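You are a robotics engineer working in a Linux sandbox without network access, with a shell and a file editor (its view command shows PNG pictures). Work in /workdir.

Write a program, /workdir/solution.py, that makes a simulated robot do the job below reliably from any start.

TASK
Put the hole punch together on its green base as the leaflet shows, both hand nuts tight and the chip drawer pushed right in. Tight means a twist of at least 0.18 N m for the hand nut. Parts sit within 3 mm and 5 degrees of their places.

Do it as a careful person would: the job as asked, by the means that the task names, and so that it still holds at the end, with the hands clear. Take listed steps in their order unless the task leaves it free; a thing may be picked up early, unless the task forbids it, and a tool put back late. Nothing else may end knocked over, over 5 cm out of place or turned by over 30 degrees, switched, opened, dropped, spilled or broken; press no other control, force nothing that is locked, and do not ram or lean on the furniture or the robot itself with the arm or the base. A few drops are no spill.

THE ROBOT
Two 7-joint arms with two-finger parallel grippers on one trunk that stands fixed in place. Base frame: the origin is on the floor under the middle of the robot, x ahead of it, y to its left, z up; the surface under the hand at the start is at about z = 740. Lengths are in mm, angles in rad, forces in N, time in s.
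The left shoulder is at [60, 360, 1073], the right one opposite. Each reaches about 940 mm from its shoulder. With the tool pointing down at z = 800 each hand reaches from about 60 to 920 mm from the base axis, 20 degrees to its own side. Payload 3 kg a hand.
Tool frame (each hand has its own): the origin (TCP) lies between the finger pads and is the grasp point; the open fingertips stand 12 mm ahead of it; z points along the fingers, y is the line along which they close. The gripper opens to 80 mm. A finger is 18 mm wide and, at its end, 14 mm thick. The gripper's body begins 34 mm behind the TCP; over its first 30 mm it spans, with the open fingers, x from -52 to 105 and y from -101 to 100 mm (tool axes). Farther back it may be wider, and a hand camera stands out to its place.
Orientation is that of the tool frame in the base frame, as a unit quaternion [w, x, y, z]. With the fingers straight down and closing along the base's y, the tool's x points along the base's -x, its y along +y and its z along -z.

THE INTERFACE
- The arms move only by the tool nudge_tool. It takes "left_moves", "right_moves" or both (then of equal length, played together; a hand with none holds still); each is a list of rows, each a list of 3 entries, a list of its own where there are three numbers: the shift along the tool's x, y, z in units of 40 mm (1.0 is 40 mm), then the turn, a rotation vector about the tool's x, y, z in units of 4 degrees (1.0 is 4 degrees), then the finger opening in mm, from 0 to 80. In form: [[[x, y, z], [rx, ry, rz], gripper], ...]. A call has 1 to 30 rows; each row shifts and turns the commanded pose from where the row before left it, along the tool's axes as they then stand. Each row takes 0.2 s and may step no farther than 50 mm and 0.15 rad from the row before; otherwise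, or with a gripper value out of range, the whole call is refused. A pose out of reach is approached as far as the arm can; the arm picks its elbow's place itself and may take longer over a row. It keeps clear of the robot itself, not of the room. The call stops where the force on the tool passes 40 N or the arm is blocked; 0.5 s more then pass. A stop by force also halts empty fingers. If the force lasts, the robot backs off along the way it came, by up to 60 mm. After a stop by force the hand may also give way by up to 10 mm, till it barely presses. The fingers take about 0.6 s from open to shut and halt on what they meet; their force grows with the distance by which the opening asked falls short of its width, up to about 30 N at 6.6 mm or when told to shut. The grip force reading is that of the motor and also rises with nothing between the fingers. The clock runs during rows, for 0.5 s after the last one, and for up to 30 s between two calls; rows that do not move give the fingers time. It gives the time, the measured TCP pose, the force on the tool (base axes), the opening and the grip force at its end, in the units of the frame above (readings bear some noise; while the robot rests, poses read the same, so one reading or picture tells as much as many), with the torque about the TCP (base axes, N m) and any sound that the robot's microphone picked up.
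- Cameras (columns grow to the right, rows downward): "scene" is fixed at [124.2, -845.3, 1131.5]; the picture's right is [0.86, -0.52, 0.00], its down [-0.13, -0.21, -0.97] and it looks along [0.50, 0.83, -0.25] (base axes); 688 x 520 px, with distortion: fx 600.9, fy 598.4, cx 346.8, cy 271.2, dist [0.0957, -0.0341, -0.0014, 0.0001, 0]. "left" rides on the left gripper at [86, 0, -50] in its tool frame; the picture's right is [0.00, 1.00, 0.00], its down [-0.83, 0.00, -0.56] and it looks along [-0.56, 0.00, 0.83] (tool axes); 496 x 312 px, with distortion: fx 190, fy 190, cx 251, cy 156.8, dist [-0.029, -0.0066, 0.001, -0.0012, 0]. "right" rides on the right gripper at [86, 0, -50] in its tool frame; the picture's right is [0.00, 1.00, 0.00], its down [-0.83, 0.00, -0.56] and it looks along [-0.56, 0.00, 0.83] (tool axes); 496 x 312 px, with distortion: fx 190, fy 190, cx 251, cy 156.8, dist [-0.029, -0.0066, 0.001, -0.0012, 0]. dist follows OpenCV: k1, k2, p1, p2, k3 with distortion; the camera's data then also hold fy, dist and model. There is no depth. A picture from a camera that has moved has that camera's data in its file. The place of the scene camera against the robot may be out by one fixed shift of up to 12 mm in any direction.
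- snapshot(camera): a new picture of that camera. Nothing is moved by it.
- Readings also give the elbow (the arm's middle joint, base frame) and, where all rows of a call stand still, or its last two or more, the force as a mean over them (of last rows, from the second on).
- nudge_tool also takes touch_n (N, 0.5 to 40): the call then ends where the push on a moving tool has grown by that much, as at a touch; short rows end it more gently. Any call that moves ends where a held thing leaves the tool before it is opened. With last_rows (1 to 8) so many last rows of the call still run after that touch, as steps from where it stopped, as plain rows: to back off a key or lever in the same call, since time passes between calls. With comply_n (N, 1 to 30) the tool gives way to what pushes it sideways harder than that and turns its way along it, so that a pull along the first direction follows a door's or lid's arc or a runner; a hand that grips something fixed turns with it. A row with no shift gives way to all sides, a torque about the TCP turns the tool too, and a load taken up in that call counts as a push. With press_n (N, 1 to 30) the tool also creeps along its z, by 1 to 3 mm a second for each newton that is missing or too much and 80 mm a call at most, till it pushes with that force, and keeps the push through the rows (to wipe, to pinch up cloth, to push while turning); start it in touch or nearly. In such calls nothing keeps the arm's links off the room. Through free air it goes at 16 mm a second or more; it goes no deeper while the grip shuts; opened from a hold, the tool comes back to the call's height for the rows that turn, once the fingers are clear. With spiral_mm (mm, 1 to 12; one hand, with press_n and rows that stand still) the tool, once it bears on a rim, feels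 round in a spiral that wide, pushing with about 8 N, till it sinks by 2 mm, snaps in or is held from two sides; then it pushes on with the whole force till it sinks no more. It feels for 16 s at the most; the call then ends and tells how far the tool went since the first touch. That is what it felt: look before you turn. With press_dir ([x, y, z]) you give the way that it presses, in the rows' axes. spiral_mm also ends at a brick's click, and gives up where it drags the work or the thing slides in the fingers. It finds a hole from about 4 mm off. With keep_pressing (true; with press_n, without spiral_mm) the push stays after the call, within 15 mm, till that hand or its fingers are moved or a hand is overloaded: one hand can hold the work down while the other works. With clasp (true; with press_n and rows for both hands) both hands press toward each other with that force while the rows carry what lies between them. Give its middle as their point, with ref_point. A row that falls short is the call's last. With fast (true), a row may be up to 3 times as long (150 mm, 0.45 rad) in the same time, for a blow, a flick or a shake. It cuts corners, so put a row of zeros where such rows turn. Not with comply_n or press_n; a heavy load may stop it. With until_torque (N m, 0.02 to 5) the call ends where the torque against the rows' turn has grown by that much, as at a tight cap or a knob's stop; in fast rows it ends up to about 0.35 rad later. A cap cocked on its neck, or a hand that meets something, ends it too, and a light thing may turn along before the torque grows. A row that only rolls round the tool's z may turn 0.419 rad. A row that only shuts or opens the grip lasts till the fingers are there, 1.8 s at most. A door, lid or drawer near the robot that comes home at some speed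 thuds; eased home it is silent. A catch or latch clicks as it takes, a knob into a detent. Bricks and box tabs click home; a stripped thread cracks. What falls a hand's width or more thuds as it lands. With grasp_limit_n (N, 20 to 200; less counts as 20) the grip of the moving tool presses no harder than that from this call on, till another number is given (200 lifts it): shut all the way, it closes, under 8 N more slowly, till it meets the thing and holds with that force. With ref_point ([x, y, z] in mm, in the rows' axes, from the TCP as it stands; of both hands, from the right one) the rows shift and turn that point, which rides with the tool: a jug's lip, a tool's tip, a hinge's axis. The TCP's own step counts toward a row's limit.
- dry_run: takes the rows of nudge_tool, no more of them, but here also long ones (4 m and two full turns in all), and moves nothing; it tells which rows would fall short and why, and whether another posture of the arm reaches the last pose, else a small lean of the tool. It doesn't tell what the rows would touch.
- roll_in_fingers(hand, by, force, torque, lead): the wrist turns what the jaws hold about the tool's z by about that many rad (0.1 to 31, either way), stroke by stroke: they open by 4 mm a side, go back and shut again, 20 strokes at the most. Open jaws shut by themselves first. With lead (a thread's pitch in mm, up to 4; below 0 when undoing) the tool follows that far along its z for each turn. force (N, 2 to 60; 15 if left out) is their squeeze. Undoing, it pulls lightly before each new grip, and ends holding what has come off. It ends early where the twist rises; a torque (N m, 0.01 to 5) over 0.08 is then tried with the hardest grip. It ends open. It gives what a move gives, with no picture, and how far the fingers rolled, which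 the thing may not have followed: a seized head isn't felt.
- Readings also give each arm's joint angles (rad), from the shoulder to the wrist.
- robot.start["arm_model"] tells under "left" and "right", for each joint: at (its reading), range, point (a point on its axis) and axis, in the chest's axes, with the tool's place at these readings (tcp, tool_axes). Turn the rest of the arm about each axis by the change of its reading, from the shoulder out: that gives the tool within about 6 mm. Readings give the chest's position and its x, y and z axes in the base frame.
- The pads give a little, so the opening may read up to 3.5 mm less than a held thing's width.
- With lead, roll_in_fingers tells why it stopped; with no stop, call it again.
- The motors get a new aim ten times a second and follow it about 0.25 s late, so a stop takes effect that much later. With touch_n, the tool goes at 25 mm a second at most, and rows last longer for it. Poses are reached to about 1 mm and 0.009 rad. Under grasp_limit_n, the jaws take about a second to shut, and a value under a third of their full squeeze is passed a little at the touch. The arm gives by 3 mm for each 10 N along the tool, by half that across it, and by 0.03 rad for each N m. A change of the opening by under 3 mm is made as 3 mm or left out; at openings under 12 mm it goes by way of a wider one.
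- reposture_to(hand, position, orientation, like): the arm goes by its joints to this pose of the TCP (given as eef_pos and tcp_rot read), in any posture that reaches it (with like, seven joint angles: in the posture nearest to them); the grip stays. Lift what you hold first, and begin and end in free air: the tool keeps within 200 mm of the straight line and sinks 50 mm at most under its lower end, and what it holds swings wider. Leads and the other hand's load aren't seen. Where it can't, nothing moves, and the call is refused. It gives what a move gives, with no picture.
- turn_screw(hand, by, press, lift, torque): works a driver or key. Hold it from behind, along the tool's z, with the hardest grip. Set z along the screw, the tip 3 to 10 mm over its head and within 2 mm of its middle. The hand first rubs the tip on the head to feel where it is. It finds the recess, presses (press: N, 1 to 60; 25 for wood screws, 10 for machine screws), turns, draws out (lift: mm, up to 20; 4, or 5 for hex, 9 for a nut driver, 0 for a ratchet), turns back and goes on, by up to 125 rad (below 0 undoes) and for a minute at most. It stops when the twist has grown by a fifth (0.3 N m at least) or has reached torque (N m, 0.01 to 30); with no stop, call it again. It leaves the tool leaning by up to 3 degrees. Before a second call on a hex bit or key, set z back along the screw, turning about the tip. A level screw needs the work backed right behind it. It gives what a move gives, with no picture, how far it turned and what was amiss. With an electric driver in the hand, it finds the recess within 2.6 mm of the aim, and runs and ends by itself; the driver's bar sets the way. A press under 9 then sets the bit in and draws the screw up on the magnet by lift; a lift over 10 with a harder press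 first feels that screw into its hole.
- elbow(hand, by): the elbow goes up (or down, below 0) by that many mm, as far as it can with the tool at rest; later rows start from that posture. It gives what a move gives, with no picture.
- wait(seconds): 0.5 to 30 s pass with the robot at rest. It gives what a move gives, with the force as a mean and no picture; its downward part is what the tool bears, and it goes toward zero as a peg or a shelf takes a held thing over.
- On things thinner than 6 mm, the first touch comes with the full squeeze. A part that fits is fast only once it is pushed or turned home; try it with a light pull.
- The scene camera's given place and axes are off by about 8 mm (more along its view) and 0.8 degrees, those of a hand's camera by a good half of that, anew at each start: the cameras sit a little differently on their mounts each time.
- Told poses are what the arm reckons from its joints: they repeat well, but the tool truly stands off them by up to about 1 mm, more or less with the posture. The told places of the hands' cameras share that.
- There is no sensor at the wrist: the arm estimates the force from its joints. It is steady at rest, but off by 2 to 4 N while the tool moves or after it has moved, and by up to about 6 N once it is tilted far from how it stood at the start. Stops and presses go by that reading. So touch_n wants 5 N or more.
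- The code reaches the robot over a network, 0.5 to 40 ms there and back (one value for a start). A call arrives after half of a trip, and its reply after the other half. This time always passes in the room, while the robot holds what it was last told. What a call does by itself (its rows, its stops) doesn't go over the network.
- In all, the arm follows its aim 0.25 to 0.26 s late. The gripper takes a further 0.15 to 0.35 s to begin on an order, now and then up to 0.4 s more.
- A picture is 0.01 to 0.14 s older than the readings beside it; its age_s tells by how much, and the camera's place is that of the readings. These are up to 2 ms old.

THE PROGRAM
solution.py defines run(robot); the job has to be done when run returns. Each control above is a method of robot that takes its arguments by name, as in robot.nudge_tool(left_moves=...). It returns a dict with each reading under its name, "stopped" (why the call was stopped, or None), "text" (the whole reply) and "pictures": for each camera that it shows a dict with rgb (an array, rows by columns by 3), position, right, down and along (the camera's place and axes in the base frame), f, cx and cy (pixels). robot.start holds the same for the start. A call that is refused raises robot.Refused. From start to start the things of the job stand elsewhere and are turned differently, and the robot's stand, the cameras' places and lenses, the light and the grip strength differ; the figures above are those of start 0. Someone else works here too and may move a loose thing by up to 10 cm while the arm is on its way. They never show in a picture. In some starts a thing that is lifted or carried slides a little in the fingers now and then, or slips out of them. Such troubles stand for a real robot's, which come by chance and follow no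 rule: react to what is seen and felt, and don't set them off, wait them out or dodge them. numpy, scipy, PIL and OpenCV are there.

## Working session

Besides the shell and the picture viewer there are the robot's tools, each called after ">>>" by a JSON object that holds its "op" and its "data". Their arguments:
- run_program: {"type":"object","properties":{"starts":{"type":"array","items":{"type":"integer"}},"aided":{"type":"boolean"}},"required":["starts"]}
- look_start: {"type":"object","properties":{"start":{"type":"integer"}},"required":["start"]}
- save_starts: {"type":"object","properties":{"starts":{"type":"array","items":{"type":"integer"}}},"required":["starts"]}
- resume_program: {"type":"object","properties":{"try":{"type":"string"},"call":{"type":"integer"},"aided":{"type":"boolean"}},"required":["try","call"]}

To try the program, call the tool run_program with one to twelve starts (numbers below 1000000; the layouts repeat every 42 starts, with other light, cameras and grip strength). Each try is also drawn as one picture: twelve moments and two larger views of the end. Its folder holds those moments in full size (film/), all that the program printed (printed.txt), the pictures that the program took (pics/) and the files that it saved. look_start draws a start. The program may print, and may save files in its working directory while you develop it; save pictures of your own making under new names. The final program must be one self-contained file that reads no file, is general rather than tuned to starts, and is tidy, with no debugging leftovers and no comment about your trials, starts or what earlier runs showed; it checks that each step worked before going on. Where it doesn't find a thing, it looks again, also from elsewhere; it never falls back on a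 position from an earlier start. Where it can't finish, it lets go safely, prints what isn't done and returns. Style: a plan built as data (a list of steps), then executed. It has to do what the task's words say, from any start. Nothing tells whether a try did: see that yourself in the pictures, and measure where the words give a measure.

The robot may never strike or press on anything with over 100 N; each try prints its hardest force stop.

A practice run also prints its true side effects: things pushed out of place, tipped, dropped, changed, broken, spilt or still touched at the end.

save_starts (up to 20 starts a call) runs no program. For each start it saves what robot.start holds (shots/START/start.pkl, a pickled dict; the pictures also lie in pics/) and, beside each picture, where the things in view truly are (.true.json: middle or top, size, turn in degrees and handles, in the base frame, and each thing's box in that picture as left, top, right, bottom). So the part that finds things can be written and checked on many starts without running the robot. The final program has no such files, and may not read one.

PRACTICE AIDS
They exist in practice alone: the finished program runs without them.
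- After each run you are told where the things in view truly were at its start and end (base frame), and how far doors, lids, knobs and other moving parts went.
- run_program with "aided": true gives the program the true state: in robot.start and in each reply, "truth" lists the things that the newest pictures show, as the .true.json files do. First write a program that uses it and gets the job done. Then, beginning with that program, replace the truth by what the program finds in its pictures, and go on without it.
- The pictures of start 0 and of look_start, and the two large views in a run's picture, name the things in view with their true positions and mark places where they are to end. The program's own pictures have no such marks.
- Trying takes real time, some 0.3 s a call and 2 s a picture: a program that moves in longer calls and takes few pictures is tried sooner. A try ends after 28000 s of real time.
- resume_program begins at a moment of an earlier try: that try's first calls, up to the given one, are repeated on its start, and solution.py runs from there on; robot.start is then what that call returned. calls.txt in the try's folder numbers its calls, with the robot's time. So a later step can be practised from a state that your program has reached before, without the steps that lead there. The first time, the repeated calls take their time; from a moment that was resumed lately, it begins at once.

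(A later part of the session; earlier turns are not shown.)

```bash
cd /workdir && cat src/45_find.py src/50_room.py
```

```text
# ---------------------------------------------------------------- finding things

class Area:
    """A level grid over a part of the table; rows run along x, columns along y."""

    def __init__(self, low, high, step=2.0):
        self.low, self.high, self.step = np.array(low[:2], float), np.array(high[:2], float), step
        self.grid = np.mgrid[low[0]:high[0]:step, low[1]:high[1]:step, 0:1][..., 0].transpose(1, 2, 0).copy()

    def level(self, height):
        return self.grid + height * Z

    def cells(self, points):
        return np.round((points[..., :2] - self.low) / self.step).astype(np.int32)

    def cover(self, image, points, value):
        """Paints the convex hull of the points."""
        cv2.fillConvexPoly(image, cv2.convexHull(np.ascontiguousarray(self.cells(points)[:, ::-1])), value)

    def seen(self, view, colour, height, known):
        """How well each cell at that height goes with the colour in a view, and what the view's word weighs."""
        eye = view.camera[:3, 3]
        local = apply(inverse(view.camera), self.level(height)).astype(np.float32)
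        pixels = view.pixels(local)
        weight = sample(view.open_pixels(), pixels)
        for thing in known:
            for solid in thing.kind.solids:
                corners = apply(thing.pose, solid.corners)
                if corners[:, 2].max() > height:
                    corners[:, 2] = corners[:, 2].clip(height, eye[2] - 10)
                    self.cover(weight, eye + (corners - eye) * (eye[2] - height) / (eye[2] - corners[:, 2:]), 0)
        nearness = 200 / np.sqrt(local[..., 0] ** 2 + local[..., 1] ** 2 + local[..., 2] ** 2)
        return view.likeness(colour, pixels), weight * nearness ** 3

    def blend(self, views, colour, height, known):
        shares, weights = np.array([self.seen(view, colour, height, known) for view in views]).transpose(1, 0, 2, 3)
        return (shares * weights).sum(axis=0) / (weights.sum(axis=0) + 0.02)


def resting(kind, tilt, lift):
    """The pose of a thing that rests with its middle over the origin."""
    pose = spin(X, tilt) @ shift(*-kind.middle)
    return shift(0, 0, TABLE + lift + kind.fringe - apply(pose, kind.points)[:, 2].min()) @ pose


def guesses(kind, views, area, known, count, lifts):
    """The poses at which the kind's cross-section goes best with the colours seen from above."""
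    area = Area(area.low, area.high, 4.0 if kind.radius > 50 else 2.0)
    found, span = [], area.step * np.ceil(kind.radius / area.step + 3)
    around = Area([-span, -span], [span + 1, span + 1], area.step)
    for tilt, lift in itertools.product(kind.lies, lifts):
        rest = resting(kind, tilt, lift)
        top = min(apply(rest, kind.solids[0].corners)[:, 2].max(), TABLE + lift + 46)
        height = apply(rest, kind.middle)[2] - 1.5 if tilt % 180 else top - 2
        shares = area.blend(views, kind.colour, height, known)
        yaws = [0] if kind.round and tilt % 180 == 0 else range(0, 360, 6 if kind.radius > 50 else 12)
        best, best_yaw = np.zeros_like(shares), np.zeros_like(shares)
        for yaw in yaws:
            gaps = Solids([(spin(Z, yaw) @ rest, kind.solids)]).gaps(around.level(height).reshape(-1, 3))
            inside, ring = gaps < 0, (gaps > 1) & (gaps < 3 * area.step)
            stencil = np.float32(inside / inside.sum() - ring / ring.sum()).reshape(around.grid.shape[:2])
            scores = signal.fftconvolve(shares, stencil[::-1, ::-1], "same")
            best_yaw[scores > best] = yaw
            best = np.maximum(best, scores)
        peaks = (best > 0.22) & (best == ndimage.maximum_filter(best, int(kind.radius / area.step) | 1))
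        found += [(score, shift(*place) @ spin(Z, yaw) @ rest)
                  for score, place, yaw in zip(best[peaks], area.grid[peaks], best_yaw[peaks])]
    return [Thing(kind, pose) for _, pose in sorted(found, key=lambda guess: -guess[0])[:count]]


def visible_points(thing, view, others):
    """The pixels of those of the thing's inner points that a view shows, and their share of all.

    Upright steel mirrors the table, so of a standing pin only the head counts.
    """
    points = apply(thing.pose, thing.kind.core)
    if thing.kind is PIN and thing.tilt < 45:
        points = points[thing.kind.core[:, 2] > 42]
    pixels = view.project(points)
    shown = view.shows(pixels) & ~others.crossed(points, view.camera[:3, 3])
    return pixels[shown], shown.mean()


def best_views(thing, views, others, count=4):
    blockers = solids_of(others)
    merits = np.array([visible_points(thing, view, blockers)[1] ** 2 / np.linalg.norm(thing.middle - view.camera[:3, 3])
                       for view in views])
    return [views[i] for i in np.argsort(-merits)[:count] if merits[i] > 0.25 * merits.max()]


def colour_fill(thing, views, others):
    """The share of the thing's place that has its colour; less where it is hardly seen."""
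    blockers, filled, weights = solids_of(others), 0.0, 0.2
    for view in views:
        pixels, share = visible_points(thing, view, blockers)
        weight = share * (200 / np.linalg.norm(thing.middle - view.camera[:3, 3])) ** 2
        if share:
            filled += weight * view.likeness(thing.kind.colour, pixels[None]).mean()
            weights += weight
    return filled / weights


def neighbours(thing, things):
    return [other for other in things if other is not thing
            and np.linalg.norm(other.middle - thing.middle) < other.kind.radius + thing.kind.radius + 70]


def confirm(guess, views, known, spread=(4, 4, 2, 4, 4, 5), reaches=(8, 5, 3, 2)):
    """The guess fitted to the best views; its support then tells both edges and colour."""
    others = neighbours(guess, known)
    thing = fit(guess, best_views(guess, views, others), others, spread, reaches)
    thing.support *= colour_fill(thing, views, others) ** 2
    return thing


def likelier(expected, free):
    """The fit that keeps to what is expected, unless the free one is clearly the better."""
    return free if free.support > 1.25 * expected.support + 0.05 else expected


def rested(thing, views, known):
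    """The thing fitted anew as it would rest on a level top, if it is about there or has nothing else to rest on."""
    kind, axis, points = thing.kind, thing.pose[:3, 2], apply(thing.pose, thing.kind.points)
    alone = kind.round and solids_of(neighbours(thing, known)).gaps(points).min() > 6
    tilt = min(kind.lies, key=lambda tilt: abs(tilt - thing.tilt))
    height = min((apply(resting(kind, tilt, lift), kind.middle)[2] for lift in ([0] if alone else kind.lifts)),
                 key=lambda height: abs(height - thing.middle[2]))
    if not alone and (abs(tilt - thing.tilt) > 10 or not -7 < thing.middle[2] - height < 5):
        return thing
    turn = turn_vector(swing(axis, apply(spin(unit(np.cross(Z, axis)), tilt), Z) if tilt % 180 else Z * np.sign(axis[2])))
    level = Thing(kind, nudged(thing.pose, np.r_[0, 0, height - thing.middle[2], turn], kind.middle))
    level = confirm(level, views, known, (2, 2, 0.1, 0.05, 0.05, 3), (5, 3, 2))
    return level if alone or points[:, 2].min() < TABLE - 2 else likelier(level, thing)


def clashes(thing, things, share=0.15):
    return (solids_of(neighbours(thing, things)).gaps(apply(thing.pose, thing.kind.core)) < 0).mean() > share


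def variants(guess, views, known):
    """Those of the guess and its lookalikes that have room and about the right colour, and are worth a fit."""
    kind, others = guess.kind, neighbours(guess, known)
    things = [Thing(kind, guess.pose @ turn) for turn in (np.eye(4), *kind.lookalikes)]
    fills = np.array([0 if clashes(thing, others, 0.25) else colour_fill(thing, views, others) for thing in things])
    least, most = (0.5, 2 if guess.tilt < 45 else 1) if kind is PIN else (0.35, 5)
    return [things[i] for i in np.argsort(-fills)[:most] if fills[i] > least]


def stand_ins(things):
    return [thing for thing in things if isinstance(thing.kind, StandIn)]


def credit(thing, known):
    """The thing's support, lessened where it would reach into the table or be a nut on its rim.

    That of a pin is also lessened where it could not stand, among edges of its own colour and at clutter.
    """
    points = apply(thing.pose, thing.kind.points)
    unlikely = points[:, 2].min() < TABLE - 3.5 or thing.kind is NUT and thing.tilt > 45
    support = thing.support * (0.6 if unlikely else 1)
    if thing.kind is not PIN:
        return support
    alike = [other for other in known if other.kind is not PIN and other.kind.colour == PIN.colour]
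    foot = points[points[:, 2] < points[:, 2].min() + 3].mean(axis=0)
    borne = 45 < thing.tilt < 135 or min(foot[2] - TABLE, *solids_of(known).gaps(foot[None])) < 6
    propped = thing.tilt > 45 or solids_of([other for other in known if other not in alike]).gaps(points).min() < 4
    doubt = max(0.75 * (solids_of(alike).gaps(points) < 9).mean(), 0.9 * (solids_of(stand_ins(known)).gaps(points) < 20).mean())
    return support * (1 - doubt) * (1 if borne and propped else 0.3)


def search(kind, views, area, known, count, lifts):
    """Up to so many things of a kind that aren't known yet, the best supported first."""
    found = []
    for guess in guesses(kind, views, area, known, 100 if kind is PIN else 3 * count + 5, lifts):
        sure = [thing for thing in found if credit(thing, known) > (0.25 if kind is PIN else 0.45)]
        if len(sure) >= count:
            break
        tried, found = found + [confirm(variant, views, known) for variant in variants(guess, views, known + sure)], []
        for thing in sorted(tried, key=lambda thing: -credit(thing, known)):
            if thing.support > 0.05 and not clashes(thing, known, 0.25) and not clashes(thing, found):
                found.append(thing)
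    found = [rested(thing, views, known) for thing in found[:count]]
    return [Thing(kind, thing.pose, credit(thing, known)) for thing in found]


def vacant(stand_in, views):
    """Whether the views show bare table where a stand-in was thought to be."""
    ground = apply(stand_in.pose, stand_in.kind.solids[-1].filling(12)) * [1, 1, 0] + TABLE * Z
    bare, shown = np.zeros((2, len(ground)))
    for view in views:
        pixels = view.project(ground)
        bare += view.likeness("table", pixels[None])[0] * view.shows(pixels)
        shown += view.shows(pixels)
    return (bare / shown.clip(1)).mean() > 0.88


def find_clutter(views, area, known):
    """Stand-ins for the larger things on the table that are no part of the punch.

    Those that reach the back of the area are taken for leaflets on their stands, the others for loaded trays.
    """
    bare = np.zeros(area.grid.shape[:2], np.float32)
    for view in views:
        share, weight = area.seen(view, "table", TABLE, [])
        bare = np.maximum(bare, cv2.blur(share * (weight > 0.03), (3, 3)))
    for thing in known:
        for solid in thing.kind.solids:
            area.cover(bare, apply(thing.pose, solid.corners), 1)
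    covered = ndimage.binary_opening(bare < 0.6, np.ones((11, 11)))
    covered |= ndimage.binary_closing(covered, np.ones((9, 9)))
    labels, count = ndimage.label(covered)
    clutter = []
    for region in (labels == label for label in range(1, count + 1)):
        points = area.grid[region][:, :2]
        if region[-1].any():
            columns = np.flatnonzero(region.any(axis=0))
            front = area.grid[region.argmax(axis=0)[columns], columns]
            nearest = front[front[:, 0] <= np.percentile(front[:, 0], 60), :2]
            line = cv2.fitLine(np.float32(nearest), cv2.DIST_L1, 0, 0.01, 0.01)[:, 0]
            pose = shift(*line[2:], TABLE) @ spin(Z, bearing(line) % 180 - 180)
            local = apply(inverse(pose), front)
            ends = local[np.abs(local[:, 1]) < 20, 0]
            sides = ends.min() - 4, ends.max() + 4
            sheet, lip = box(sides, (0, 340), (-100, 5), "steel"), box(sides, (-3, 30), (0, 16), "steel")
            sheet.pose = spin(X, 55) @ sheet.pose
            clutter.append(Thing(StandIn("leaflet", [sheet, lip]), pose))
        elif len(points) * area.step ** 2 > 1500:
            middle, size, yaw = cv2.minAreaRect(np.float32(points))
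            tiers = [box(*np.outer(np.maximum(np.array(size) - inset, 10), [-0.5, 0.5]), (0, height), "steel")
                     for inset, height in ((6, 8), (44, 33))]
            clutter.append(Thing(StandIn("tray", tiers), shift(*middle, TABLE) @ spin(Z, yaw)))
    return clutter


# ---------------------------------------------------------------- room to move

def skin(solids, pitch):
    """Points on the faces of these solids."""
    points = np.concatenate([solid.filling(pitch) for solid in solids])
    return points[Solids([(np.eye(4), solids)]).gaps(points) > -0.1]


BODY = skin([box((-21, 21), (-103, 103), (-47, -33)), box((-33, 33), (-103, 103), (-110, -47)),
             box((-54, -28), (-20, 20), (-83, -45)), box((77, 113), (-20, 20), (-86, -45)),
             box((30, 95), (-12, 12), (-135, -72)), rod(0, 0, 100, (-170, -110))], 7)
FINGER = skin([box((-9.5, 9.5), (0, 15.5), (-4, 12)), box((-10, 10), (0, 21), (-13, -4)),
               box((-11, 11), (0, 27), (-36, -13))], 2.5)
BALL = unit(skin([box((-1, 1), (-1, 1), (-1, 1))], 0.6))


def fingers(opening):
    finger = FINGER + Y * opening / 2
    return np.concatenate([finger, finger * [1, -1, 1]])


def spread_over(poses, points):
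    return points @ poses[:, :3, :3].transpose(0, 2, 1) + poses[:, None, :3, 3]


def forearms(arm, joints):
    """Points on the wrist and the forearm, for each posture."""
    points = arm.forward(joints)[1]
    elbow, wrist = points[:, None, 3], points[:, None, 5]
    return np.concatenate([wrist + share * (elbow - wrist) + radius * BALL
                           for share, radius in ((0, 80), (0.2, 75), (0.45, 60), (0.7, 60))], axis=1)


class Relief:
    """The height of what stands on the table, widened by each of the margins."""
    LOW, SIZE = np.array([200, -800]), np.array([1000, 1600])

    def __init__(self, things):
        self.tops = np.zeros((*self.SIZE, len(MARGINS)), np.float32)
        for thing in things:
            corner, tops = thing.tops
            low, high = np.maximum(corner - self.LOW, 0), np.minimum(corner - self.LOW + tops.shape[:2], self.SIZE)
            if (high > low).all():
                window = self.tops[low[0]:high[0], low[1]:high[1]]
                skip = low - corner + self.LOW
                np.maximum(window, tops[skip[0]:, skip[1]:][:len(window), :window.shape[1]], out=window)

    def shortfall(self, points):
        """For each set of points and each margin: how far the set would have to rise to be clear."""
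        cells = (points[..., :2] - self.LOW + 0.5).astype(int).clip(0, self.SIZE - 1)
        return (self.tops[cells[..., 0], cells[..., 1]] - np.float32(points[..., 2:] - TABLE)).max(axis=-2)

    def room(self, points):
        """For each set of points: how many of the margins it keeps."""
        return (self.shortfall(points) < 0).sum(axis=-1)

    def clearings(self, points):
        """For each set of points: its least level distance from anything that stands on the table."""
        free = ndimage.distance_transform_edt(self.tops[::4, ::4, 1] <= 0) * 4
        cells = ((points[..., :2] - self.LOW) / 4 + 0.5).astype(int).clip(0, np.array(free.shape) - 1)
        return free[cells[..., 0], cells[..., 1]].min(axis=-1)


def arch(start, end, points, relief, winding=0):
    """A path from start to end that takes the tool's points over everything in between."""
    line = np.array([start, *interpolate(start, end, 35, winding)])
    level = (line[:, 2, 3] + relief.shortfall(spread_over(line, points))[:, -1]).max() + 12
    line[:, 2, 3] = line[:, 2, 3].clip(level)
    return [*interpolate(start, line[0], 35), *line, line[-1], *interpolate(line[-1], end, 25), end]
```

```bash
cd /workdir && cat src/55_plan.py src/60_steps.py
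```

```text
# ---------------------------------------------------------------- ways to take and give

@dataclass
class Grip:
    """A family of ways to hold a part that lies with a certain tilt.

    The pads' lowest corner reaches past the anchor by the bite. In each list the first is the best.
    Its use is to "fit" the part, to "lift" it to a better place only, or to "drag" it a little way.
    """
    kind: Kind
    tilt: float
    use: str
    anchors: list
    width: float
    bites: tuple
    yaws: tuple
    pitches: tuple = (0, 15, -15, 30, -30)
    leans: tuple = (0,)
    cost: float = 0.0


def either(*values):
    """Each of the values with either sign."""
    return list(dict.fromkeys(sign * value for value in values for sign in (1, -1)))


def askew(yaws, *angles):
    return [yaw + angle for angle in either(*angles) for yaw in yaws]


ALONG, ACROSS = (90, 270), (0, 180)
GRIPS = [
    Grip(DIE, 0, "fit", [(x, 0, 6) for x in either(0, 10, 20)], 44, (9, 4.7), ACROSS),
    Grip(DIE, 0, "drag", [(x, 0, 6) for x in either(40, 70, 80)], 44, (9, 4.7), ACROSS, either(0, 15)),
    Grip(DIE, 0, "lift", [(x, 0, 6) for x in either(0, 20)], 45, (7, 5), ACROSS, either(0, 15), either(6, 12, 22), cost=4),
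    Grip(DIE, 0, "drag", [(x, 0, 6) for x in either(40, 78)], 45, (7, 5), ACROSS, (0,), either(6, 12, 22), cost=4),
    Grip(SPACER, 0, "fit", [(0, 0, 5)], 20, (8, 3.9), (90,)),
    Grip(SPACER, 0, "lift", [(0, y, 5) for y in either(4, 7)], 20, (3.9,), (90,), either(0, 15, 30, 45), cost=2),
    Grip(GUIDE, 0, "fit", [(0, 0, 18)], 44, (5.8,), ACROSS, (0,)),
    Grip(GUIDE, 0, "drag", [(x, 0, 18) for x in either(75)], 44, (5.8,), ACROSS, (0,)),
    Grip(GUIDE, 0, "lift", [(x, y, 70) for x, y in POSTS], 8, (26, 19), askew(ALONG, 0, 25), cost=5),
    Grip(NUT, 0, "fit", [(0, 0, 16)], 30, (10, 6, 3.5), (90,)),
    Grip(NUT, 0, "lift", [(0, y, 16) for y in either(0, 5)], 30, (14, 10), (90,), either(30, 42, 54), cost=2),
    Grip(NUT, 90, "fit", [(0, 0, 17)], 30, (10,), (270,), (45, 37, 53), cost=2),
    Grip(NUT, 90, "lift", [(0, 0, 8)], 30, (10, 6), (270,), (45, 35, 15, 0)),
    Grip(NUT, 90, "lift", [(0, 0, 8)], 17, (4, -4), (0,), cost=2),
    Grip(NUT, 180, "lift", [(0, 0, 0)], 30, (14, 11), (90,), either(45, 53)),
    Grip(SPRING, 0, "fit", [(0, 0, 26)], 12, (12, 7), (90,)),
    Grip(SPRING, 0, "lift", [(0, y, 26) for y in either(5, 7.5)], 12, (14, 7), (90,), cost=1),
    Grip(SPRING, 90, "fit", [(0, 0, 21)], 12, (4.3, 3), (270,), (35, 42, 28, 50)),
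    Grip(SPRING, 90, "lift", [(0, 0, z) for z in (13, 21, 5, 27, -1, 30, -4)], 12, (4.3, 3), (270,), either(0, 15, 30, 45)),
    Grip(SPRING, 90, "lift", [(x, 0, 13) for x in either(0, 5, 8, 11)], 26, (4.3,), (0,), either(0, 15, 28), cost=1),
    Grip(SPRING, 90, "lift", [(x, 0, 13) for x in either(0, 8, 11)], 28, (4.3,), either(12), either(0, 15, 28), cost=3),
    Grip(SPRING, 90, "lift", [(0, 0, z) for z in (13, 19, 7)], 24, (4.3,), askew((270,), 22, 45), either(0, 15, 30), cost=4),
    Grip(PIN, 0, "fit", [(0, 0, 49)], 14, (12, 7), (90,), cost=10),
    Grip(PIN, 0, "lift", [(0, 0, 44.5)], 14, (9, 6), (90,), either(45, 55)),
    Grip(PIN, 90, "fit", [(0, 0, 44.5)], 14, (5.5, 4), ALONG, (35, 42, 28, 50, 21)),
    Grip(PIN, 90, "lift", [(0, 0, z) for z in (44.5, 40, 50)], 14, (5.5, 4, 2), ALONG),
    Grip(PIN, 90, "lift", [(0, 0, z) for z in (27, 20, 12)], 6, (3.6, 2.3, 1.2), ALONG, cost=1),
    Grip(PIN, 90, "lift", [(0, 0, 44.5)], 17, (5.5, 4), askew(ALONG, 18, 36), either(0, 15, 30), cost=2),
    Grip(PIN, 90, "lift", [(x, 0, 24.5) for x in either(0, 4)], 50, (4.2, 3), ACROSS, either(0, 15), cost=3),
    Grip(PIN, 90, "lift", [(x, 0, 24.5) for x in either(0, 3)], 51, (4.2, 3), askew(ACROSS, 9, 18), either(0, 15), cost=4),
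    Grip(PIN, 90, "lift", [(x, 7, 44.5) for x in either(0, 4, 7, 10)], 9, (4, 7, 10), ACROSS, either(0, 14, 28), cost=3),
    Grip(PIN, 90, "lift", [(x, 7, 44.5) for x in either(4, 7, 10)], 11, (4, 7, 10), askew(ACROSS, 10), either(0, 14, 28), cost=5),
    Grip(PIN, 180, "lift", [(0, 0, 44.5)], 14, (3.5,), (90,), either(42)),
    Grip(BAR, 0, "fit", [(0, 0, 38)], 35, (20, 14), range(0, 360, 30)),
    Grip(BAR, 0, "lift", [(x, 0, 12) for x in either(53)], 22, (10,), ACROSS, either(0, 15, 30, 45), cost=3),
    Grip(DRAWER, 0, "fit", [(0, -33, 16), (0, -37, 16)], 24, (13.5,), ALONG),
    Grip(DRAWER, 0, "drag", [(0, -33, 16), (0, -41, 16)], 24, (9, 5), ALONG),
]
TURNS = np.array([spin(Z, yaw) for yaw in range(0, 360, 15)])
PLAYS = {6.0: 0.0, 4.0: 0.8, 2.5: 2.5}
PLAYS_TO_LET_GO = {**PLAYS, 1.4: 3.5}
ROOM_COSTS = np.array([np.inf, 7, 3, 1, 0, 0])


@dataclass
class Hold:
    """Where the tool is in the frame of the part."""
    tool: np.ndarray
    width: float
    cost: float
    use: str


@dataclass
class Stance:
    """A hand at one end of a transfer; 'choice' tells which of the offered poses it is."""
    hand: Hand
    tool: np.ndarray
    joints: np.ndarray
    opening: float
    cost: float
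    choice: int


@dataclass
class Transfer:
    thing: Thing
    hold: Hold
    take: Stance
    give: Stance
    goal: np.ndarray


def squared(thing, nearly=1.5):
    """The thing stood straight if it nearly is; a lying round thing is rolled until its x is level."""
    axis, pose = thing.pose[:3, 2], thing.pose
    if thing.tilt < (5 if thing.kind.round else nearly):
        pose = nudged(pose, np.r_[0, 0, 0, turn_vector(swing(axis, Z))], thing.kind.middle)
    elif thing.kind.round and 45 < thing.tilt < 135:
        across = unit(np.cross(Z, axis))
        pose = pose_of(pose[:3, 3], [across, np.cross(axis, across), axis])
    return Thing(thing.kind, pose, thing.support)


def rolls_of(thing):
    """The poses that are all the same to a round thing that stands, or to one that lies and has like ends."""
    if thing.kind.round and not 45 < thing.tilt < 135:
        return thing.pose @ TURNS
    ends = [thing.pose, thing.pose @ shift(*2 * thing.kind.middle) @ spin(Y, 180)]
    return np.array(ends[:2 if thing.kind is SPRING else 1])


def between_pads(points, width):
    """Whether these points in the tool's frame give both pads enough to bear on."""
    across = points[(np.abs(points[:, 0]) < 8) & (points[:, 2] < 11), 1]
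    return len(across) > 3 and min(across.max(), -across.min()) > 0.3 * width - 1


@functools.cache
def holds(kind, lie, uses):
    """The holds for these uses on a part that lies with that tilt, the cheapest first."""
    tilt = 90 * round(lie / 90)
    upward = spin(X, -lie if tilt == 90 else tilt)
    own, found = Solids([(np.eye(4), kind.solids)]), []
    for grip in (grip for grip in GRIPS if grip.kind is kind and grip.tilt == tilt and grip.use in uses):
        for anchor, bite, yaw, pitch, lean in itertools.product(grip.anchors, grip.bites, grip.yaws, grip.pitches, grip.leans):
            corner = 12 * np.cos(np.radians(pitch)) + 9.5 * abs(np.sin(np.radians(pitch)))
            tool = shift(*anchor) @ upward @ spin(Z, yaw) @ spin(X, lean) @ shift(z=corner - bite) @ spin(Y, pitch) @ DOWN
            cost = grip.anchors.index(anchor) / 2 + 2 * grip.bites.index(bite) + abs(pitch - grip.pitches[0]) / 12
            if (grip.use != "lift" or between_pads(apply(inverse(tool), kind.points), grip.width)) \
                    and own.gaps(apply(tool, fingers(grip.width + 6))).min() > 0.4:
                found.append(Hold(tool, grip.width, grip.cost + cost, grip.use))
    return sorted(found, key=lambda hold: hold.cost)


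def stances(hands, tools, width, relief, plays=PLAYS):
    """For each hand that can stand at one of these poses: its best stance. Where it has missed before costs more."""
    choices = np.flatnonzero(tools[:, 2, 2] < -0.42)
    room = np.full(len(choices), len(MARGINS))
    for points in (fingers(width), BODY):
        room = np.minimum(room, relief.room(spread_over(tools[choices], points)))
        choices, room = choices[room > 0], room[room > 0]
    costs = np.array([cost + ROOM_COSTS[np.minimum(room, relief.room(spread_over(tools[choices], fingers(width + 2 * play))))]
                      for play, cost in plays.items()])
    usable = np.isfinite(costs.min(axis=0))
    choices, costs, best = choices[usable], costs[:, usable], {}
    for hand in hands if len(choices) else ():
        joints, slack = hand.arm.postures(tools[choices])
        arms = forearms(hand.arm, joints)
        across = -np.sign(hand.arm.shoulder[1]) * arms[:, :len(BALL), 1].mean(axis=1)
        totals = costs.min(axis=0) + 9 * (0.5 - slack).clip(0) + (across / 100).clip(0) + 0.3 * np.abs(joints[:, 4])
        for miss in hand.misses:
            totals += 4 * (np.abs(tools[choices] - miss) < [0.4, 0.4, 0.4, 12]).all(axis=(1, 2))
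        totals[(slack < 0.08) | (across > 260) | (relief.room(arms) < len(MARGINS) - 1)] = np.inf
        i = totals.argmin()
        if np.isfinite(totals[i]):
            opening = width + 2 * list(plays)[costs[:, i].argmin()]
            best[hand] = Stance(hand, tools[choices[i]], joints[i], opening, totals[i], choices[i])
    return best


def letting_go(goals, kind, hold, height=0.0):
    """The tool's poses for leaving a part at these goals: high enough to keep the fingers off the ground."""
    tools = goals @ hold.tool
    ground = spread_over(goals, kind.points)[..., 2].min(axis=1)
    lowest = spread_over(tools, fingers(hold.width)[fingers(0)[:, 2] > 11])[..., 2].min(axis=1)
    tools[:, 2, 3] += np.maximum(height, ground + 1.2 - lowest)
    return tools


def transfer(hands, thing, goals, relief, uses, height=0.0):
    """The cheapest way to take the thing to one of the goals, if there is any."""
    thing, best = squared(thing), None
    poses = rolls_of(thing)
    for hold in holds(thing.kind, round(thing.tilt), uses):
        if hold.cost + 0.7 > cost_of(best):
            break
        takes = stances(hands, poses @ hold.tool, hold.width, relief)
        if not takes:
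            continue
        gives = stances(takes, letting_go(goals, thing.kind, hold, height), hold.width, relief, PLAYS_TO_LET_GO)
        ways = [Transfer(Thing(thing.kind, poses[takes[hand].choice]), hold, takes[hand], give, goals[give.choice])
                for hand, give in gives.items()]
        best = min([best, *ways], key=cost_of)
    return best


def cost_of(way):
    return way.hold.cost + way.take.cost + way.give.cost if way else 99.0


def free_places(kind, tilt, base, relief):
    """Resting poses on bare table in front of the base and beside it, the most open and handy first."""
    rest = resting(kind, tilt, 0)
    rests = rest[None] if kind.round and not tilt else TURNS[::2] @ rest
    spots = apply(base.pose, np.mgrid[-300:301:25, -250:1:25, 0:1].reshape(3, -1).T)[:, :2]
    places = np.concatenate([shift(*spot) @ rests for spot in spots])
    clearings = relief.clearings(spread_over(places, kind.core[:60]))
    merits = np.minimum(clearings, 55) - 0.15 * np.linalg.norm(places[:, :2, 3] - [480, 0], axis=1)
    order = np.argsort(-merits)
    return places[order[clearings[order] > 20]]


def lift_aside(hands, thing, tilt, base, relief, onward):
    """A transfer to a free place, and its cost together with that of going onward from there.

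    The hand cannot quite stand a lying thing up on the table, so it leaves it to tip the last bit by itself.
    """
    places = free_places(thing.kind, tilt, base, relief)
    best, upright = (np.inf, None), thing.kind.round and not tilt
    radius = thing.kind.solids[0].half[0]
    tip = 0.45 * bearing([thing.kind.middle[2], radius]) if thing.tilt > 45 else 0
    turns = TURNS @ shift(y=-radius) @ spin(X, tip) @ shift(y=radius)
    for _ in range(6):
        way = len(places) and transfer(hands, thing, places[0] @ turns if upright else places[:30], relief, ("fit", "lift"))
        if not way:
            break
        later = onward(Thing(thing.kind, way.goal))
        best = min(best, (cost_of(way) + later, way), key=lambda pair: pair[0])
        if later < 3.5:
            break
        turned = np.linalg.norm(turn_vector(places @ inverse(way.goal)), axis=1) > 40
        places = places[(np.linalg.norm(places[:, :3, 3] - way.goal[:3, 3], axis=1) > 90) | turned & (not upright)]
    return best


def steady(kind, pose, relief):
    """Whether a flat thing would lie level there: what bears it reaches past its middle on all sides."""
    heights = relief.shortfall(apply(pose, kind.points)[:, None] * [1, 1, 0])[:, 0]
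    borne = (kind.points - kind.middle)[heights > heights.max() - 0.5, :2]
    return max(borne.min(axis=0)) < -1.5 and min(borne.max(axis=0)) > 1.5


def drag_aside(hands, thing, relief, onward):
    """A short level shift of the thing, and its cost together with that of going onward from there."""
    best, turn = (np.inf, None), spin(Z, bearing(thing.pose[:3, 0]))
    for step in apply(turn, [way * Y for way in either(24, 45, 65)] + [way * X for way in either(36, 56, 85)]):
        passed = np.array([shift(*step * share) @ thing.pose for share in (0.3, 0.65, 1)])
        climb = relief.shortfall(spread_over(passed, thing.kind.points))[:, 0].max()
        way = climb < 9 and transfer(hands, thing, shift(z=climb * (climb > 3)) @ passed[-1:], relief, ("drag",))
        if way:
            later = onward(squared(Thing(thing.kind, way.goal), 30))
            awkward = 12 * (climb > 3) + 8 * (not steady(thing.kind, passed[-1], relief))
            best = min(best, (cost_of(way) + later + 3 + awkward, way), key=lambda pair: pair[0])
    return best


# ---------------------------------------------------------------- the leaflet

@dataclass
class Step:
    """One step of the plan. Seats are places in the frame of the base.

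    A part comes in along 'way', lined up with the part 'on'. It first meets that part 'mouth' short of its
    seat, where it must be within 'play' of its line. The rim of its tightest hole lies 'rim' beyond the mouth.
    It gets so many tries for each grip and is pushed with 'force' (N) at most. The hand needs room to let go
    'drop' short of the seat, and goes on by 'reserve' in case the part lies deeper in the fingers than it seems.
    It is lined up 'by_sight' where that is the surer way, and counts as seated 'within' so much, in all and in height.
    Its 'mishaps' are the ways in which it may get stuck at its seat.
    """
    words: str
    action: str
    kind: Kind = None
    seats: tuple = ()
    on: Kind = BASE
    mouth: float = 0.0
    rim: float = 0.0
    drop: float = 0.0
    reserve: float = 0.0
    play: float = 0.6
    way: tuple = (0, 0, -1)
    tries: int = 2
    force: float = 8.0
    by_sight: bool = True
    within: tuple = (2.8, 1.9)
    mishaps: tuple = ()


SUNK_UPSIDE_DOWN = shift(z=9) @ spin(X, 180)
ON_THE_RIM = shift(z=14)
LEANING_ON_ITS_SPRING = shift(z=46.5) @ TURNS @ spin(X, 50) @ shift(z=-44.5)
PLAN = [
    Step("find the base and the parts", "survey"),
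    Step("lay the die plate over the studs", "fit", DIE, [(0, 0, 28)], mouth=42),
    Step("drop a spacer on each stud", "fit", SPACER, [(x, y, 34) for x, y in STUDS], mouth=36),
    Step("move parts away that the punch would shut in", "make_room"),
    Step("set the guide block on the spacers", "fit", GUIDE, [(0, 0, 39)], mouth=31),
    Step("start a hand nut on each stud", "fit", NUT, [(x, y, 64) for x, y in STUDS], mouth=6,
         mishaps=(SUNK_UPSIDE_DOWN,)),
    Step("turn both hand nuts tight", "tighten", NUT, [(x, y, 57) for x, y in STUDS]),
    Step("stand a spring in each counterbore", "fit", SPRING, [(x, y, 53) for x, y in ROW], GUIDE, mouth=4, tries=1),
    Step("put a pin through each spring", "fit", PIN, [(x, y, 39) for x, y in ROW], GUIDE, mouth=40,
         rim=26, drop=10, reserve=4, tries=1, by_sight=False, mishaps=(ON_THE_RIM, *LEANING_ON_ITS_SPRING)),
    Step("slip the press bar over the posts", "fit", BAR, [(0, -10, 88)], GUIDE, mouth=21),
    Step("start the chip drawer in its slot", "fit", DRAWER, [(0, -52, 2.1)],
         mouth=40, play=0.8, way=(0, 1, 0), tries=1, force=14, by_sight=False, within=(8, 4)),
    Step("push the chip drawer right in", "push_home", DRAWER, [(0, -22, 2)]),
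]
FITTING = {step.kind: step for step in PLAN if step.action == "fit"}
STOCK = {BOARD: 1, DIE: 1, GUIDE: 1, REST: 1, BAR: 1, DRAWER: 1, NUT: 2, SPACER: 2, SPRING: 4, PIN: 4}


def kinds_before(kind):
    return list(itertools.takewhile(lambda other: other is not kind, FITTING))


class Unfinished(Exception):
    """The job cannot go on."""


class Bench:
    """What stands on the table, and the choice of the next thing to move."""

    def __init__(self, hands):
        self.hands, self.base = hands, None
        self.things, self.seated = [], []

    def loose(self, *kinds):
        return [thing for thing in self.things if thing.kind in (kinds or FITTING) and thing not in self.seated]

    def without(self, *things):
        return [thing for thing in self.things if thing not in things]

    def replace(self, old, new):
        self.things = self.without(old) + ([new] if new else [])
        self.seated = [thing for thing in self.seated if thing is not old]

    def enter_seated(self, old, kind, seat):
        self.replace(old, Thing(kind, seat))
        self.seated.append(self.things[-1])

    def doubted(self, thing):
        """Whether the hands have missed a loose thing so often that it may be something else."""
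        misses = [miss for hand in self.hands for miss in hand.misses if np.linalg.norm(miss[:3, 3] - thing.middle) < 35]
        return len(misses) > 1 and thing in self.loose()

    def seats(self, step):
        return [self.base.pose @ shift(*seat) for seat in step.seats]

    def free_seats(self, step):
        taken = [thing.pose for thing in self.seated if thing.kind is step.kind]
        return [seat for seat in self.seats(step) if all(abs((inverse(seat) @ pose)[0, 3]) > 10 for pose in taken)]

    def fitting(self, thing, relief):
        """The best way to put the thing straight into a free seat. Inner seats go first, for their room."""
        step = FITTING[thing.kind]
        seats = self.free_seats(step) or self.seats(step)
        innermost = min(distance(seat, self.base.pose) for seat in seats)
        goals = [rolls_of(Thing(step.kind, seat)) for seat in seats if distance(seat, self.base.pose) < innermost + 1]
        return transfer(self.hands, thing, np.concatenate(goals), relief, ("fit",), step.drop)

    def at_its_turn(self, thing):
        """The relief as it will be when the thing is to be fitted."""
        earlier = kinds_before(thing.kind)
        built = [Thing(kind, seat) for kind in earlier for seat in self.free_seats(FITTING[kind])]
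        return Relief(self.without(*self.loose(*earlier, thing.kind)) + built)

    def moving_aside(self, thing, others, freeing=None):
        """The best way to bring the thing to a place from which it can be fitted, and the cost of it all.

        With 'freeing' it must also leave room to take that other thing. A thing left lying may yet be stood up.
        """
        relief, later = Relief(others), self.at_its_turn(thing)

        def onward(moved):
            rest = [other for other in others if other is not freeing] + [moved]
            cost = min(cost_of(self.fitting(moved, later)), 40 if moved.tilt > 45 else 99)
            return cost + (self.effort(freeing, rest) if freeing else 0)

        options = [(np.inf, None) if thing.kind.round else drag_aside(self.hands, thing, relief, onward)]
        for tilt in [tilt for tilt in thing.kind.lies if tilt == thing.kind.lies[0] or tilt == 90]:
            options.append(lift_aside(self.hands, thing, tilt, self.base, relief, onward))
            if options[-1][0] < 25:
                break
        return min(options, key=lambda pair: pair[0])

    def effort(self, thing, others):
        """The cost of the easiest way to take the thing from among the others."""
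        thing, relief, best = squared(thing), Relief(others), 99.0
        for hold in holds(thing.kind, round(thing.tilt), ("fit", "lift")):
            if hold.cost + 1 < best:
                takes = stances(self.hands, rolls_of(thing) @ hold.tool, hold.width, relief)
                best = min([best, *(hold.cost + take.cost for take in takes.values())])
        return best

    def strays(self):
        """The loose parts that have fallen on the punch."""
        return [thing for thing in self.loose() if not self.doubted(thing)
                and (np.abs(apply(inverse(self.base.pose), thing.middle)[:2]) < BASE.solids[0].half[:2]).all()]

    def next_move(self, step):
        """What to move next for this step. Strays go first."""
        strays = self.strays()
        clearing = strays and (self.best_move(strays, step) or self.opening_move(strays[0]))
        return clearing or self.best_move(self.loose(step.kind), step)

    def uncovered(self, kind):
        """The seated things of a kind that have no pin or bar on them."""
        bars = [bar for bar in self.things if bar.kind is BAR and bar.middle[2] > TABLE + 85]
        pins = [pin for pin in self.seated if pin.kind is PIN]
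        return [thing for thing in self.seated if thing.kind is kind and not bars
                and not any(5 < distance(pin.pose, thing.pose) < 20 for pin in pins)]

    def opening_move(self, stray):
        """Takes the nearest pin or spring out again, if the row keeps the hands from a part that has fallen there."""
        tops, row = self.uncovered(PIN) + self.uncovered(SPRING), [t for t in self.seated if t.kind in (PIN, SPRING)]
        if not tops or stray.support < LEAST_SUPPORT or not self.moving_aside(stray, self.without(stray, *row))[1]:
            return None
        top = min(tops, key=lambda top: np.linalg.norm((top.middle - stray.middle)[:2]))
        way = self.moving_aside(top, self.without(top))[1]
        return way and (top, way, False)

    def best_move(self, parts, step):
        """One of these parts, or one that is in its way; how to move it; and whether that fits it."""
        ways = [part.kind is step.kind and self.fitting(part, Relief(self.without(part))) for part in parts]
        options = [(cost_of(way), part, way, True) for part, way in zip(parts, ways)]
        for part in parts if min(map(cost_of, ways)) > 8 else ():
            cost, way = self.moving_aside(part, self.without(part))
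            options.append((cost + 3, part, way, False))
            hard = min(option[0] for option in options) > 12 and self.effort(part, self.without(part))
            for other in neighbours(part, self.loose()) if hard else ():
                if self.effort(part, self.without(part, other)) < hard - 5:
                    cost, way = self.moving_aside(other, self.without(other), freeing=part)
                    options.append((cost + 6, other, way, False))
        cost, *best = min(options, key=lambda option: option[0])
        return best if cost < 99 else None

    def early_move(self, part):
        """A way to move the part aside now, if it would be hard to take once the punch has grown."""
        later = cost_of(self.fitting(part, self.at_its_turn(part)))
        cost, way = self.moving_aside(part, self.without(part)) if later > 6 else (0, None)
        return way if cost + 3 < later else None
```

```bash
cd /workdir && cat src/70_motion.py
```

```text
# ---------------------------------------------------------------- getting about and looking

# Places of the camera: to the right of the base, behind it and above the table; then yaw and lean.
SURVEY = {
    "right": [(20, -200, 220, 0, 20), (0, -100, 170, 0, -15), (100, 0, 190, 80, 5), (20, 110, 220, 170, 22),
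              (300, 30, 230, 90, 15), (250, -200, 220, 0, 20), (430, -170, 250, 0, 20), (330, 60, 240, -60, 10)],
    "left": [(-20, -200, 220, 0, 20), (0, -100, 170, 0, -15), (-100, 0, 190, -80, 5), (-20, 110, 220, -170, 22),
             (-300, 30, 230, -90, 15), (-250, -200, 230, 0, 15), (-200, 0, 240, 60, 10)],
}
AROUND = [(0, -90, 210, 0, -5), (90, 20, 200, 80, 0), (-90, 20, 200, -80, 0)]
FRONT = [(45, -140, 175, 15, -15), (-45, -140, 175, -15, -15)]
PERCHES = (28, 34, 57)


class Scout(Bench):
    """Moves the hands about the table and keeps track of what is on it."""

    def __init__(self, hands):
        super().__init__(hands)
        self.just_seen = []

    def high_poses(self, hand, pose):
        """Poses high up and well within reach, in the same direction from the shoulder; the last ones without the lean."""
        out = unit((pose[:3, 3] - hand.arm.shoulder) * [1, 1, 0])
        return [placed(turned, hand.arm.shoulder * [1, 1, 0] + out * reach + Z * max(1000, pose[2, 3]))
                for turned in (pose, swing(pose[:3, 2], -Z) @ pose) for reach in (480, 640)]

    def glide(self, hand, target, joints, points, relief):
        """Goes over everything to the target if the arm gets there in about that posture; else gives None.

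        A load is safest when it is kept low, so with one any roomy posture will do.
        """
        for winding in (0, 1, -1):
            path = arch(hand.pose, target, points, relief, winding)
            passed = hand.arm.track(hand.joints, path)
            if passed is None or relief.room(forearms(hand.arm, passed)).min() == 0:
                continue
            roomy = hand.arm.room(passed)[-1] > 0.4 and relief.room(forearms(hand.arm, passed[-1:]) - 50 * Z)[0] > 3
            if joints is None or np.abs(passed[-1] - joints).max() < 0.7 or hand.load and roomy:
                return hand.follow(path)
        return None

    def travel(self, hand, target, joints=None):
        """Takes a hand and its load to the target, with the other hand out of the way; tells whether it got there."""
        for other in self.hands:
            if other is not hand:
                self.park(other)
        return self.go(hand, target, joints)

    def go(self, hand, target, joints=None):
        points = np.concatenate([BODY, fingers(hand.width), fingers(max(hand.opening, hand.width)),
                                 *([apply(hand.load.pose, hand.load.kind.points)] if hand.load else [])])
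        relief = Relief(self.things)
        joints = hand.arm.postures(target[None])[0][0] if joints is None else joints
        arrived = self.glide(hand, target, joints, points, relief)
        if arrived is None:
            note("reposture", hand.side, hand.joints, joints)  #D
            if all(self.glide(hand, high, None, points, relief) is None for high in self.high_poses(hand, hand.pose)):
                hand.rise(max(10, 950 - hand.pose[2, 3]))
            for high in self.high_poses(hand, target):
                if arrived is None and not hand.stopped:
                    way_in = hand.arm.track(joints, arch(high, target, points, relief)[::-1])
                    if way_in is not None and hand.reposture(high, way_in[-1]):
                        arrived = self.glide(hand, target, None, points, relief)
        if not arrived or distance(hand.pose, target) > 3: note("travel", arrived, hand.stopped, hand.pose[:3, 3], target[:3, 3])  #D
        return bool(arrived) and distance(hand.pose, target) < 8

    def park(self, hand):
        parked = shift(380, np.sign(hand.arm.shoulder[1]) * 480, 1080) @ DOWN
        if distance(hand.pose, parked) > 40:
            self.go(hand, parked)

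    def look_from(self, hand, centre, places):
        """Pictures from places around a point of the table, as near to them as the arm gets."""
        views, relief, hand.opening = [], Relief(self.things), 80.0
        for right, back, height, yaw, lean in places:
            tool = shift(centre[0] + back, centre[1] - right, TABLE + height) @ spin(Z, yaw) @ spin(Y, lean) @ DOWN
            tool = tool @ shift(*-hand.mount[:3, 3])
            inward = unit((hand.arm.shoulder - tool[:3, 3]) * [1, 1, 0])
            tools = np.array([shift(*inward * way) @ tool for way in range(0, 300, 15)])
            tools[:, 2, 3] += (relief.shortfall(spread_over(tools, np.r_[BODY, fingers(80)]))[:, -1] + 15).clip(0)
            joints, slack = hand.arm.postures(tools)
            usable = np.flatnonzero((slack > 0.12) & (relief.room(forearms(hand.arm, joints)) == len(MARGINS)))
            if len(usable) and self.travel(hand, tools[usable[0]], joints[usable[0]]):
                views.append(hand.look())
        return views

    def look_all_over(self, centre):
        return [view for hand in reversed(self.hands) for view in self.look_from(hand, centre, SURVEY[hand.side])]

    def whole_table(self):
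        return Area(self.base.pose[:3, 3] - [330, 570, 0], self.base.pose[:3, 3] + [300, 560, 0])

    def find_base(self, views):
        """The base, as well as cameras that aren't calibrated yet can tell, with its slot toward the robot."""
        guessed = guesses(BASE, views, Area((350, -450), (950, 450)), [], 3, BASE.lifts)
        found = [confirm(guess, views, [], (8, 8, 0, 0, 0, 5)) for guess in guessed]
        if not found:
            return None
        pose = max(found, key=lambda base: base.support).pose
        pose[2, 3] = TABLE
        return Thing(BASE, pose if pose[0, 1] > 0 else pose @ spin(Z, 180))

    def survey(self, _step):
        views = [hand.look() for hand in self.hands]
        for _ in range(3):
            guess = self.find_base(views)
            centre = guess.middle if guess else np.array([620, 0, TABLE])
            views = self.look_all_over(centre)
            for hand in self.hands:
                hand.learn_table([view for view in views if view.hand is hand])
            guess = self.find_base(views)
            if guess and np.linalg.norm((guess.middle - centre)[:2]) < 40:
                self.base = calibrate(guess, views)
                note("base", self.base.pose[:3, 3], bearing(self.base.pose[:3, 0]), self.base.support)  #D
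                if self.base.support > 0.2:
                    self.things = [self.base]
                    return self.take_stock(views, self.whole_table(), first=True, least=0.08)
        raise Unfinished("the green base was not found")

    def refit(self, thing, views, others, spread=(2, 2, 0.7, 2, 2, 4), least=LEAST_SUPPORT):
        """The thing where the views show it now, or None if it is no longer about there."""
        seen = rested(confirm(thing, views, others, spread), views, others)
        note("  refit", thing.kind.name, "%.2f" % seen.support, seen.middle, seen.middle - thing.middle, "tilt %.0f" % seen.tilt)  #D
        return seen if seen.support > least * thing.kind.plainness else None

    def sits(self, kind, seat, views, others, least=LEAST_SUPPORT):
        """Whether the views show a thing of that kind in the seat."""
        seen = confirm(Thing(kind, seat), views, others, (1, 1, 1.5, 1.5, 1.5, 1), (6, 3, 2))
        note("  sits", kind.name, "%.2f" % seen.support, seen.middle, seen.middle - apply(seat, kind.middle), "tilt %.0f" % seen.tilt)  #D
        off, (near, level) = seen.middle - apply(seat, kind.middle), FITTING[kind].within
        in_place = np.linalg.norm(off) < near and abs(off[2]) < level and seen.tilt < 7
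        return in_place and seen.support > least * kind.plainness and likelier(seen, self.stuck(kind, seat, views, others)) is seen

    def stuck(self, kind, seat, views, others):
        """That mishap at the seat which the views support best."""
        mishaps = [Thing(kind, seat @ mishap) for mishap in FITTING[kind].mishaps]
        return max((confirm(mishap, views, others, (1, 1, 1, 3, 3, 5), (6, 3, 2)) for mishap in mishaps),
                   key=lambda thing: thing.support, default=Thing(kind, seat))

    def shown(self, thing, views):
        """How many times over the nearer views show the thing."""
        blockers = solids_of(neighbours(thing, self.things))
        return sum(visible_points(thing, view, blockers)[1] for view in views
                   if np.linalg.norm(thing.middle - view.camera[:3, 3]) < 330)

    def missing(self, kind):
        return STOCK[kind] - sum(thing.kind is kind and not self.doubted(thing) for thing in self.things)

    def take_stock(self, views, area, first=False, least=LEAST_SUPPORT):
        """Checks the loose things that the views show well, and looks in the area for all that are missing."""
        before = list(self.things)
        for thing in self.loose():
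            if self.shown(thing, views) > 1.2:
                seen = self.refit(thing, views, self.without(thing), least=0.3 * least)
                faint = seen and seen.support < 0.7 * least * thing.kind.plainness
                self.replace(thing, Thing(thing.kind, thing.pose, seen.support) if faint else seen)
        for kind in STOCK:
            if first and kind is NUT:
                self.things += find_clutter(views, area, self.things)
            if kind in FITTING and not first and not any(self.free_seats(FITTING[other]) for other in kinds_before(kind)):
                self.look_at_seats(FITTING[kind], views, least)
            on_base = Area(self.base.middle - [50, 115, 0], self.base.middle + [50, 115, 0])
            for where, lifts in [(area, kind.lifts)] + [(on_base, PERCHES)] * (kind in FITTING and not first):
                if self.missing(kind) > 0:
                    found = search(kind, views, where, self.things, self.missing(kind), lifts)
                    note("  found", kind.name, self.missing(kind), lifts, *[(t.middle.round(), round(t.support, 2)) for t in found])  #D
                    self.things += [thing for thing in found if thing.support > least]
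        self.just_seen = self.without(*before)

    def look_at_seats(self, step, views, least):
        """Takes note of parts that sit in seats thought to be free, or that have got stuck there."""
        kind = step.kind
        for seat in self.free_seats(step):
            there = next((thing for thing in self.loose(kind) if np.linalg.norm(thing.middle - apply(seat, kind.middle)) < 10), None)
            others = self.without(there)
            if not there and self.missing(kind) <= 0:
                continue
            if self.sits(kind, seat, views, others, least):
                self.enter_seated(there, kind, seat)
                continue
            stuck = self.stuck(kind, seat, views, others)
            note("  stuck", kind.name, "%.2f" % stuck.support, stuck.middle, "tilt %.0f" % stuck.tilt)  #D
            if stuck.support > max(1.5 * LEAST_SUPPORT, 0.9 * there.support if there else 0):
                self.replace(there, stuck)

    def nearest_hand(self, point):
        return min(self.hands, key=lambda hand: np.linalg.norm(hand.arm.shoulder - point))

    def look_around(self, point, places=AROUND, forget=None):
        note("look_around", point)  #D
        views = self.look_from(self.nearest_hand(point), point, places)
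        self.replace(forget, None)
        self.take_stock(views, Area(point - 170, point + 170))
        return views

    def look_for_a_way(self, part, afresh):
        """Looks again at a part that cannot be taken, and at what seems to be in the way."""
        self.nearest_hand(part.middle).misses.append(part.pose)
        views = self.look_around(part.middle, forget=part if afresh else None)
        self.things = self.without(*[thing for thing in stand_ins(self.things) if vacant(thing, views)])

    def look_afresh(self, thing):
        """Looks for a thing around its place as if it had never been seen."""
        self.look_around(thing.middle, forget=thing)

    def look_for(self, kind):
        """Looks all over the table for a missing part, from ever other places and with ever less doubt."""
        views = []
        for offset, least in (((0, 0, 0), LEAST_SUPPORT), ((-90, 70, 0), 0.08), ((40, -80, 0), 0.055)):
            note("look_for", kind.name)  #D
            views += self.look_all_over(self.base.middle + offset)
            self.take_stock(views, self.whole_table(), least=least)
            if self.missing(kind) <= 0 or not all(map(self.doubted, self.loose(kind))):
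                break

    def check_row(self):
        """Looks at the pins and springs from the front; those that are gone from their seats are looked for."""
        views, places, count = [], [FRONT, AROUND], len(self.seated)
        for kind, least in ((PIN, 0.07), (SPRING, LEAST_SUPPORT)):
            for thing in self.uncovered(kind):
                while thing in self.seated and not (views and self.sits(kind, thing.pose, views, self.without(thing), least)):
                    if places:
                        views += self.look_from(self.nearest_hand(self.base.middle), self.base.middle, places.pop(0))
                    else:
                        self.replace(thing, None)
        if len(self.seated) < count:
            self.take_stock(views, Area(self.base.middle - 200, self.base.middle + 200))
```

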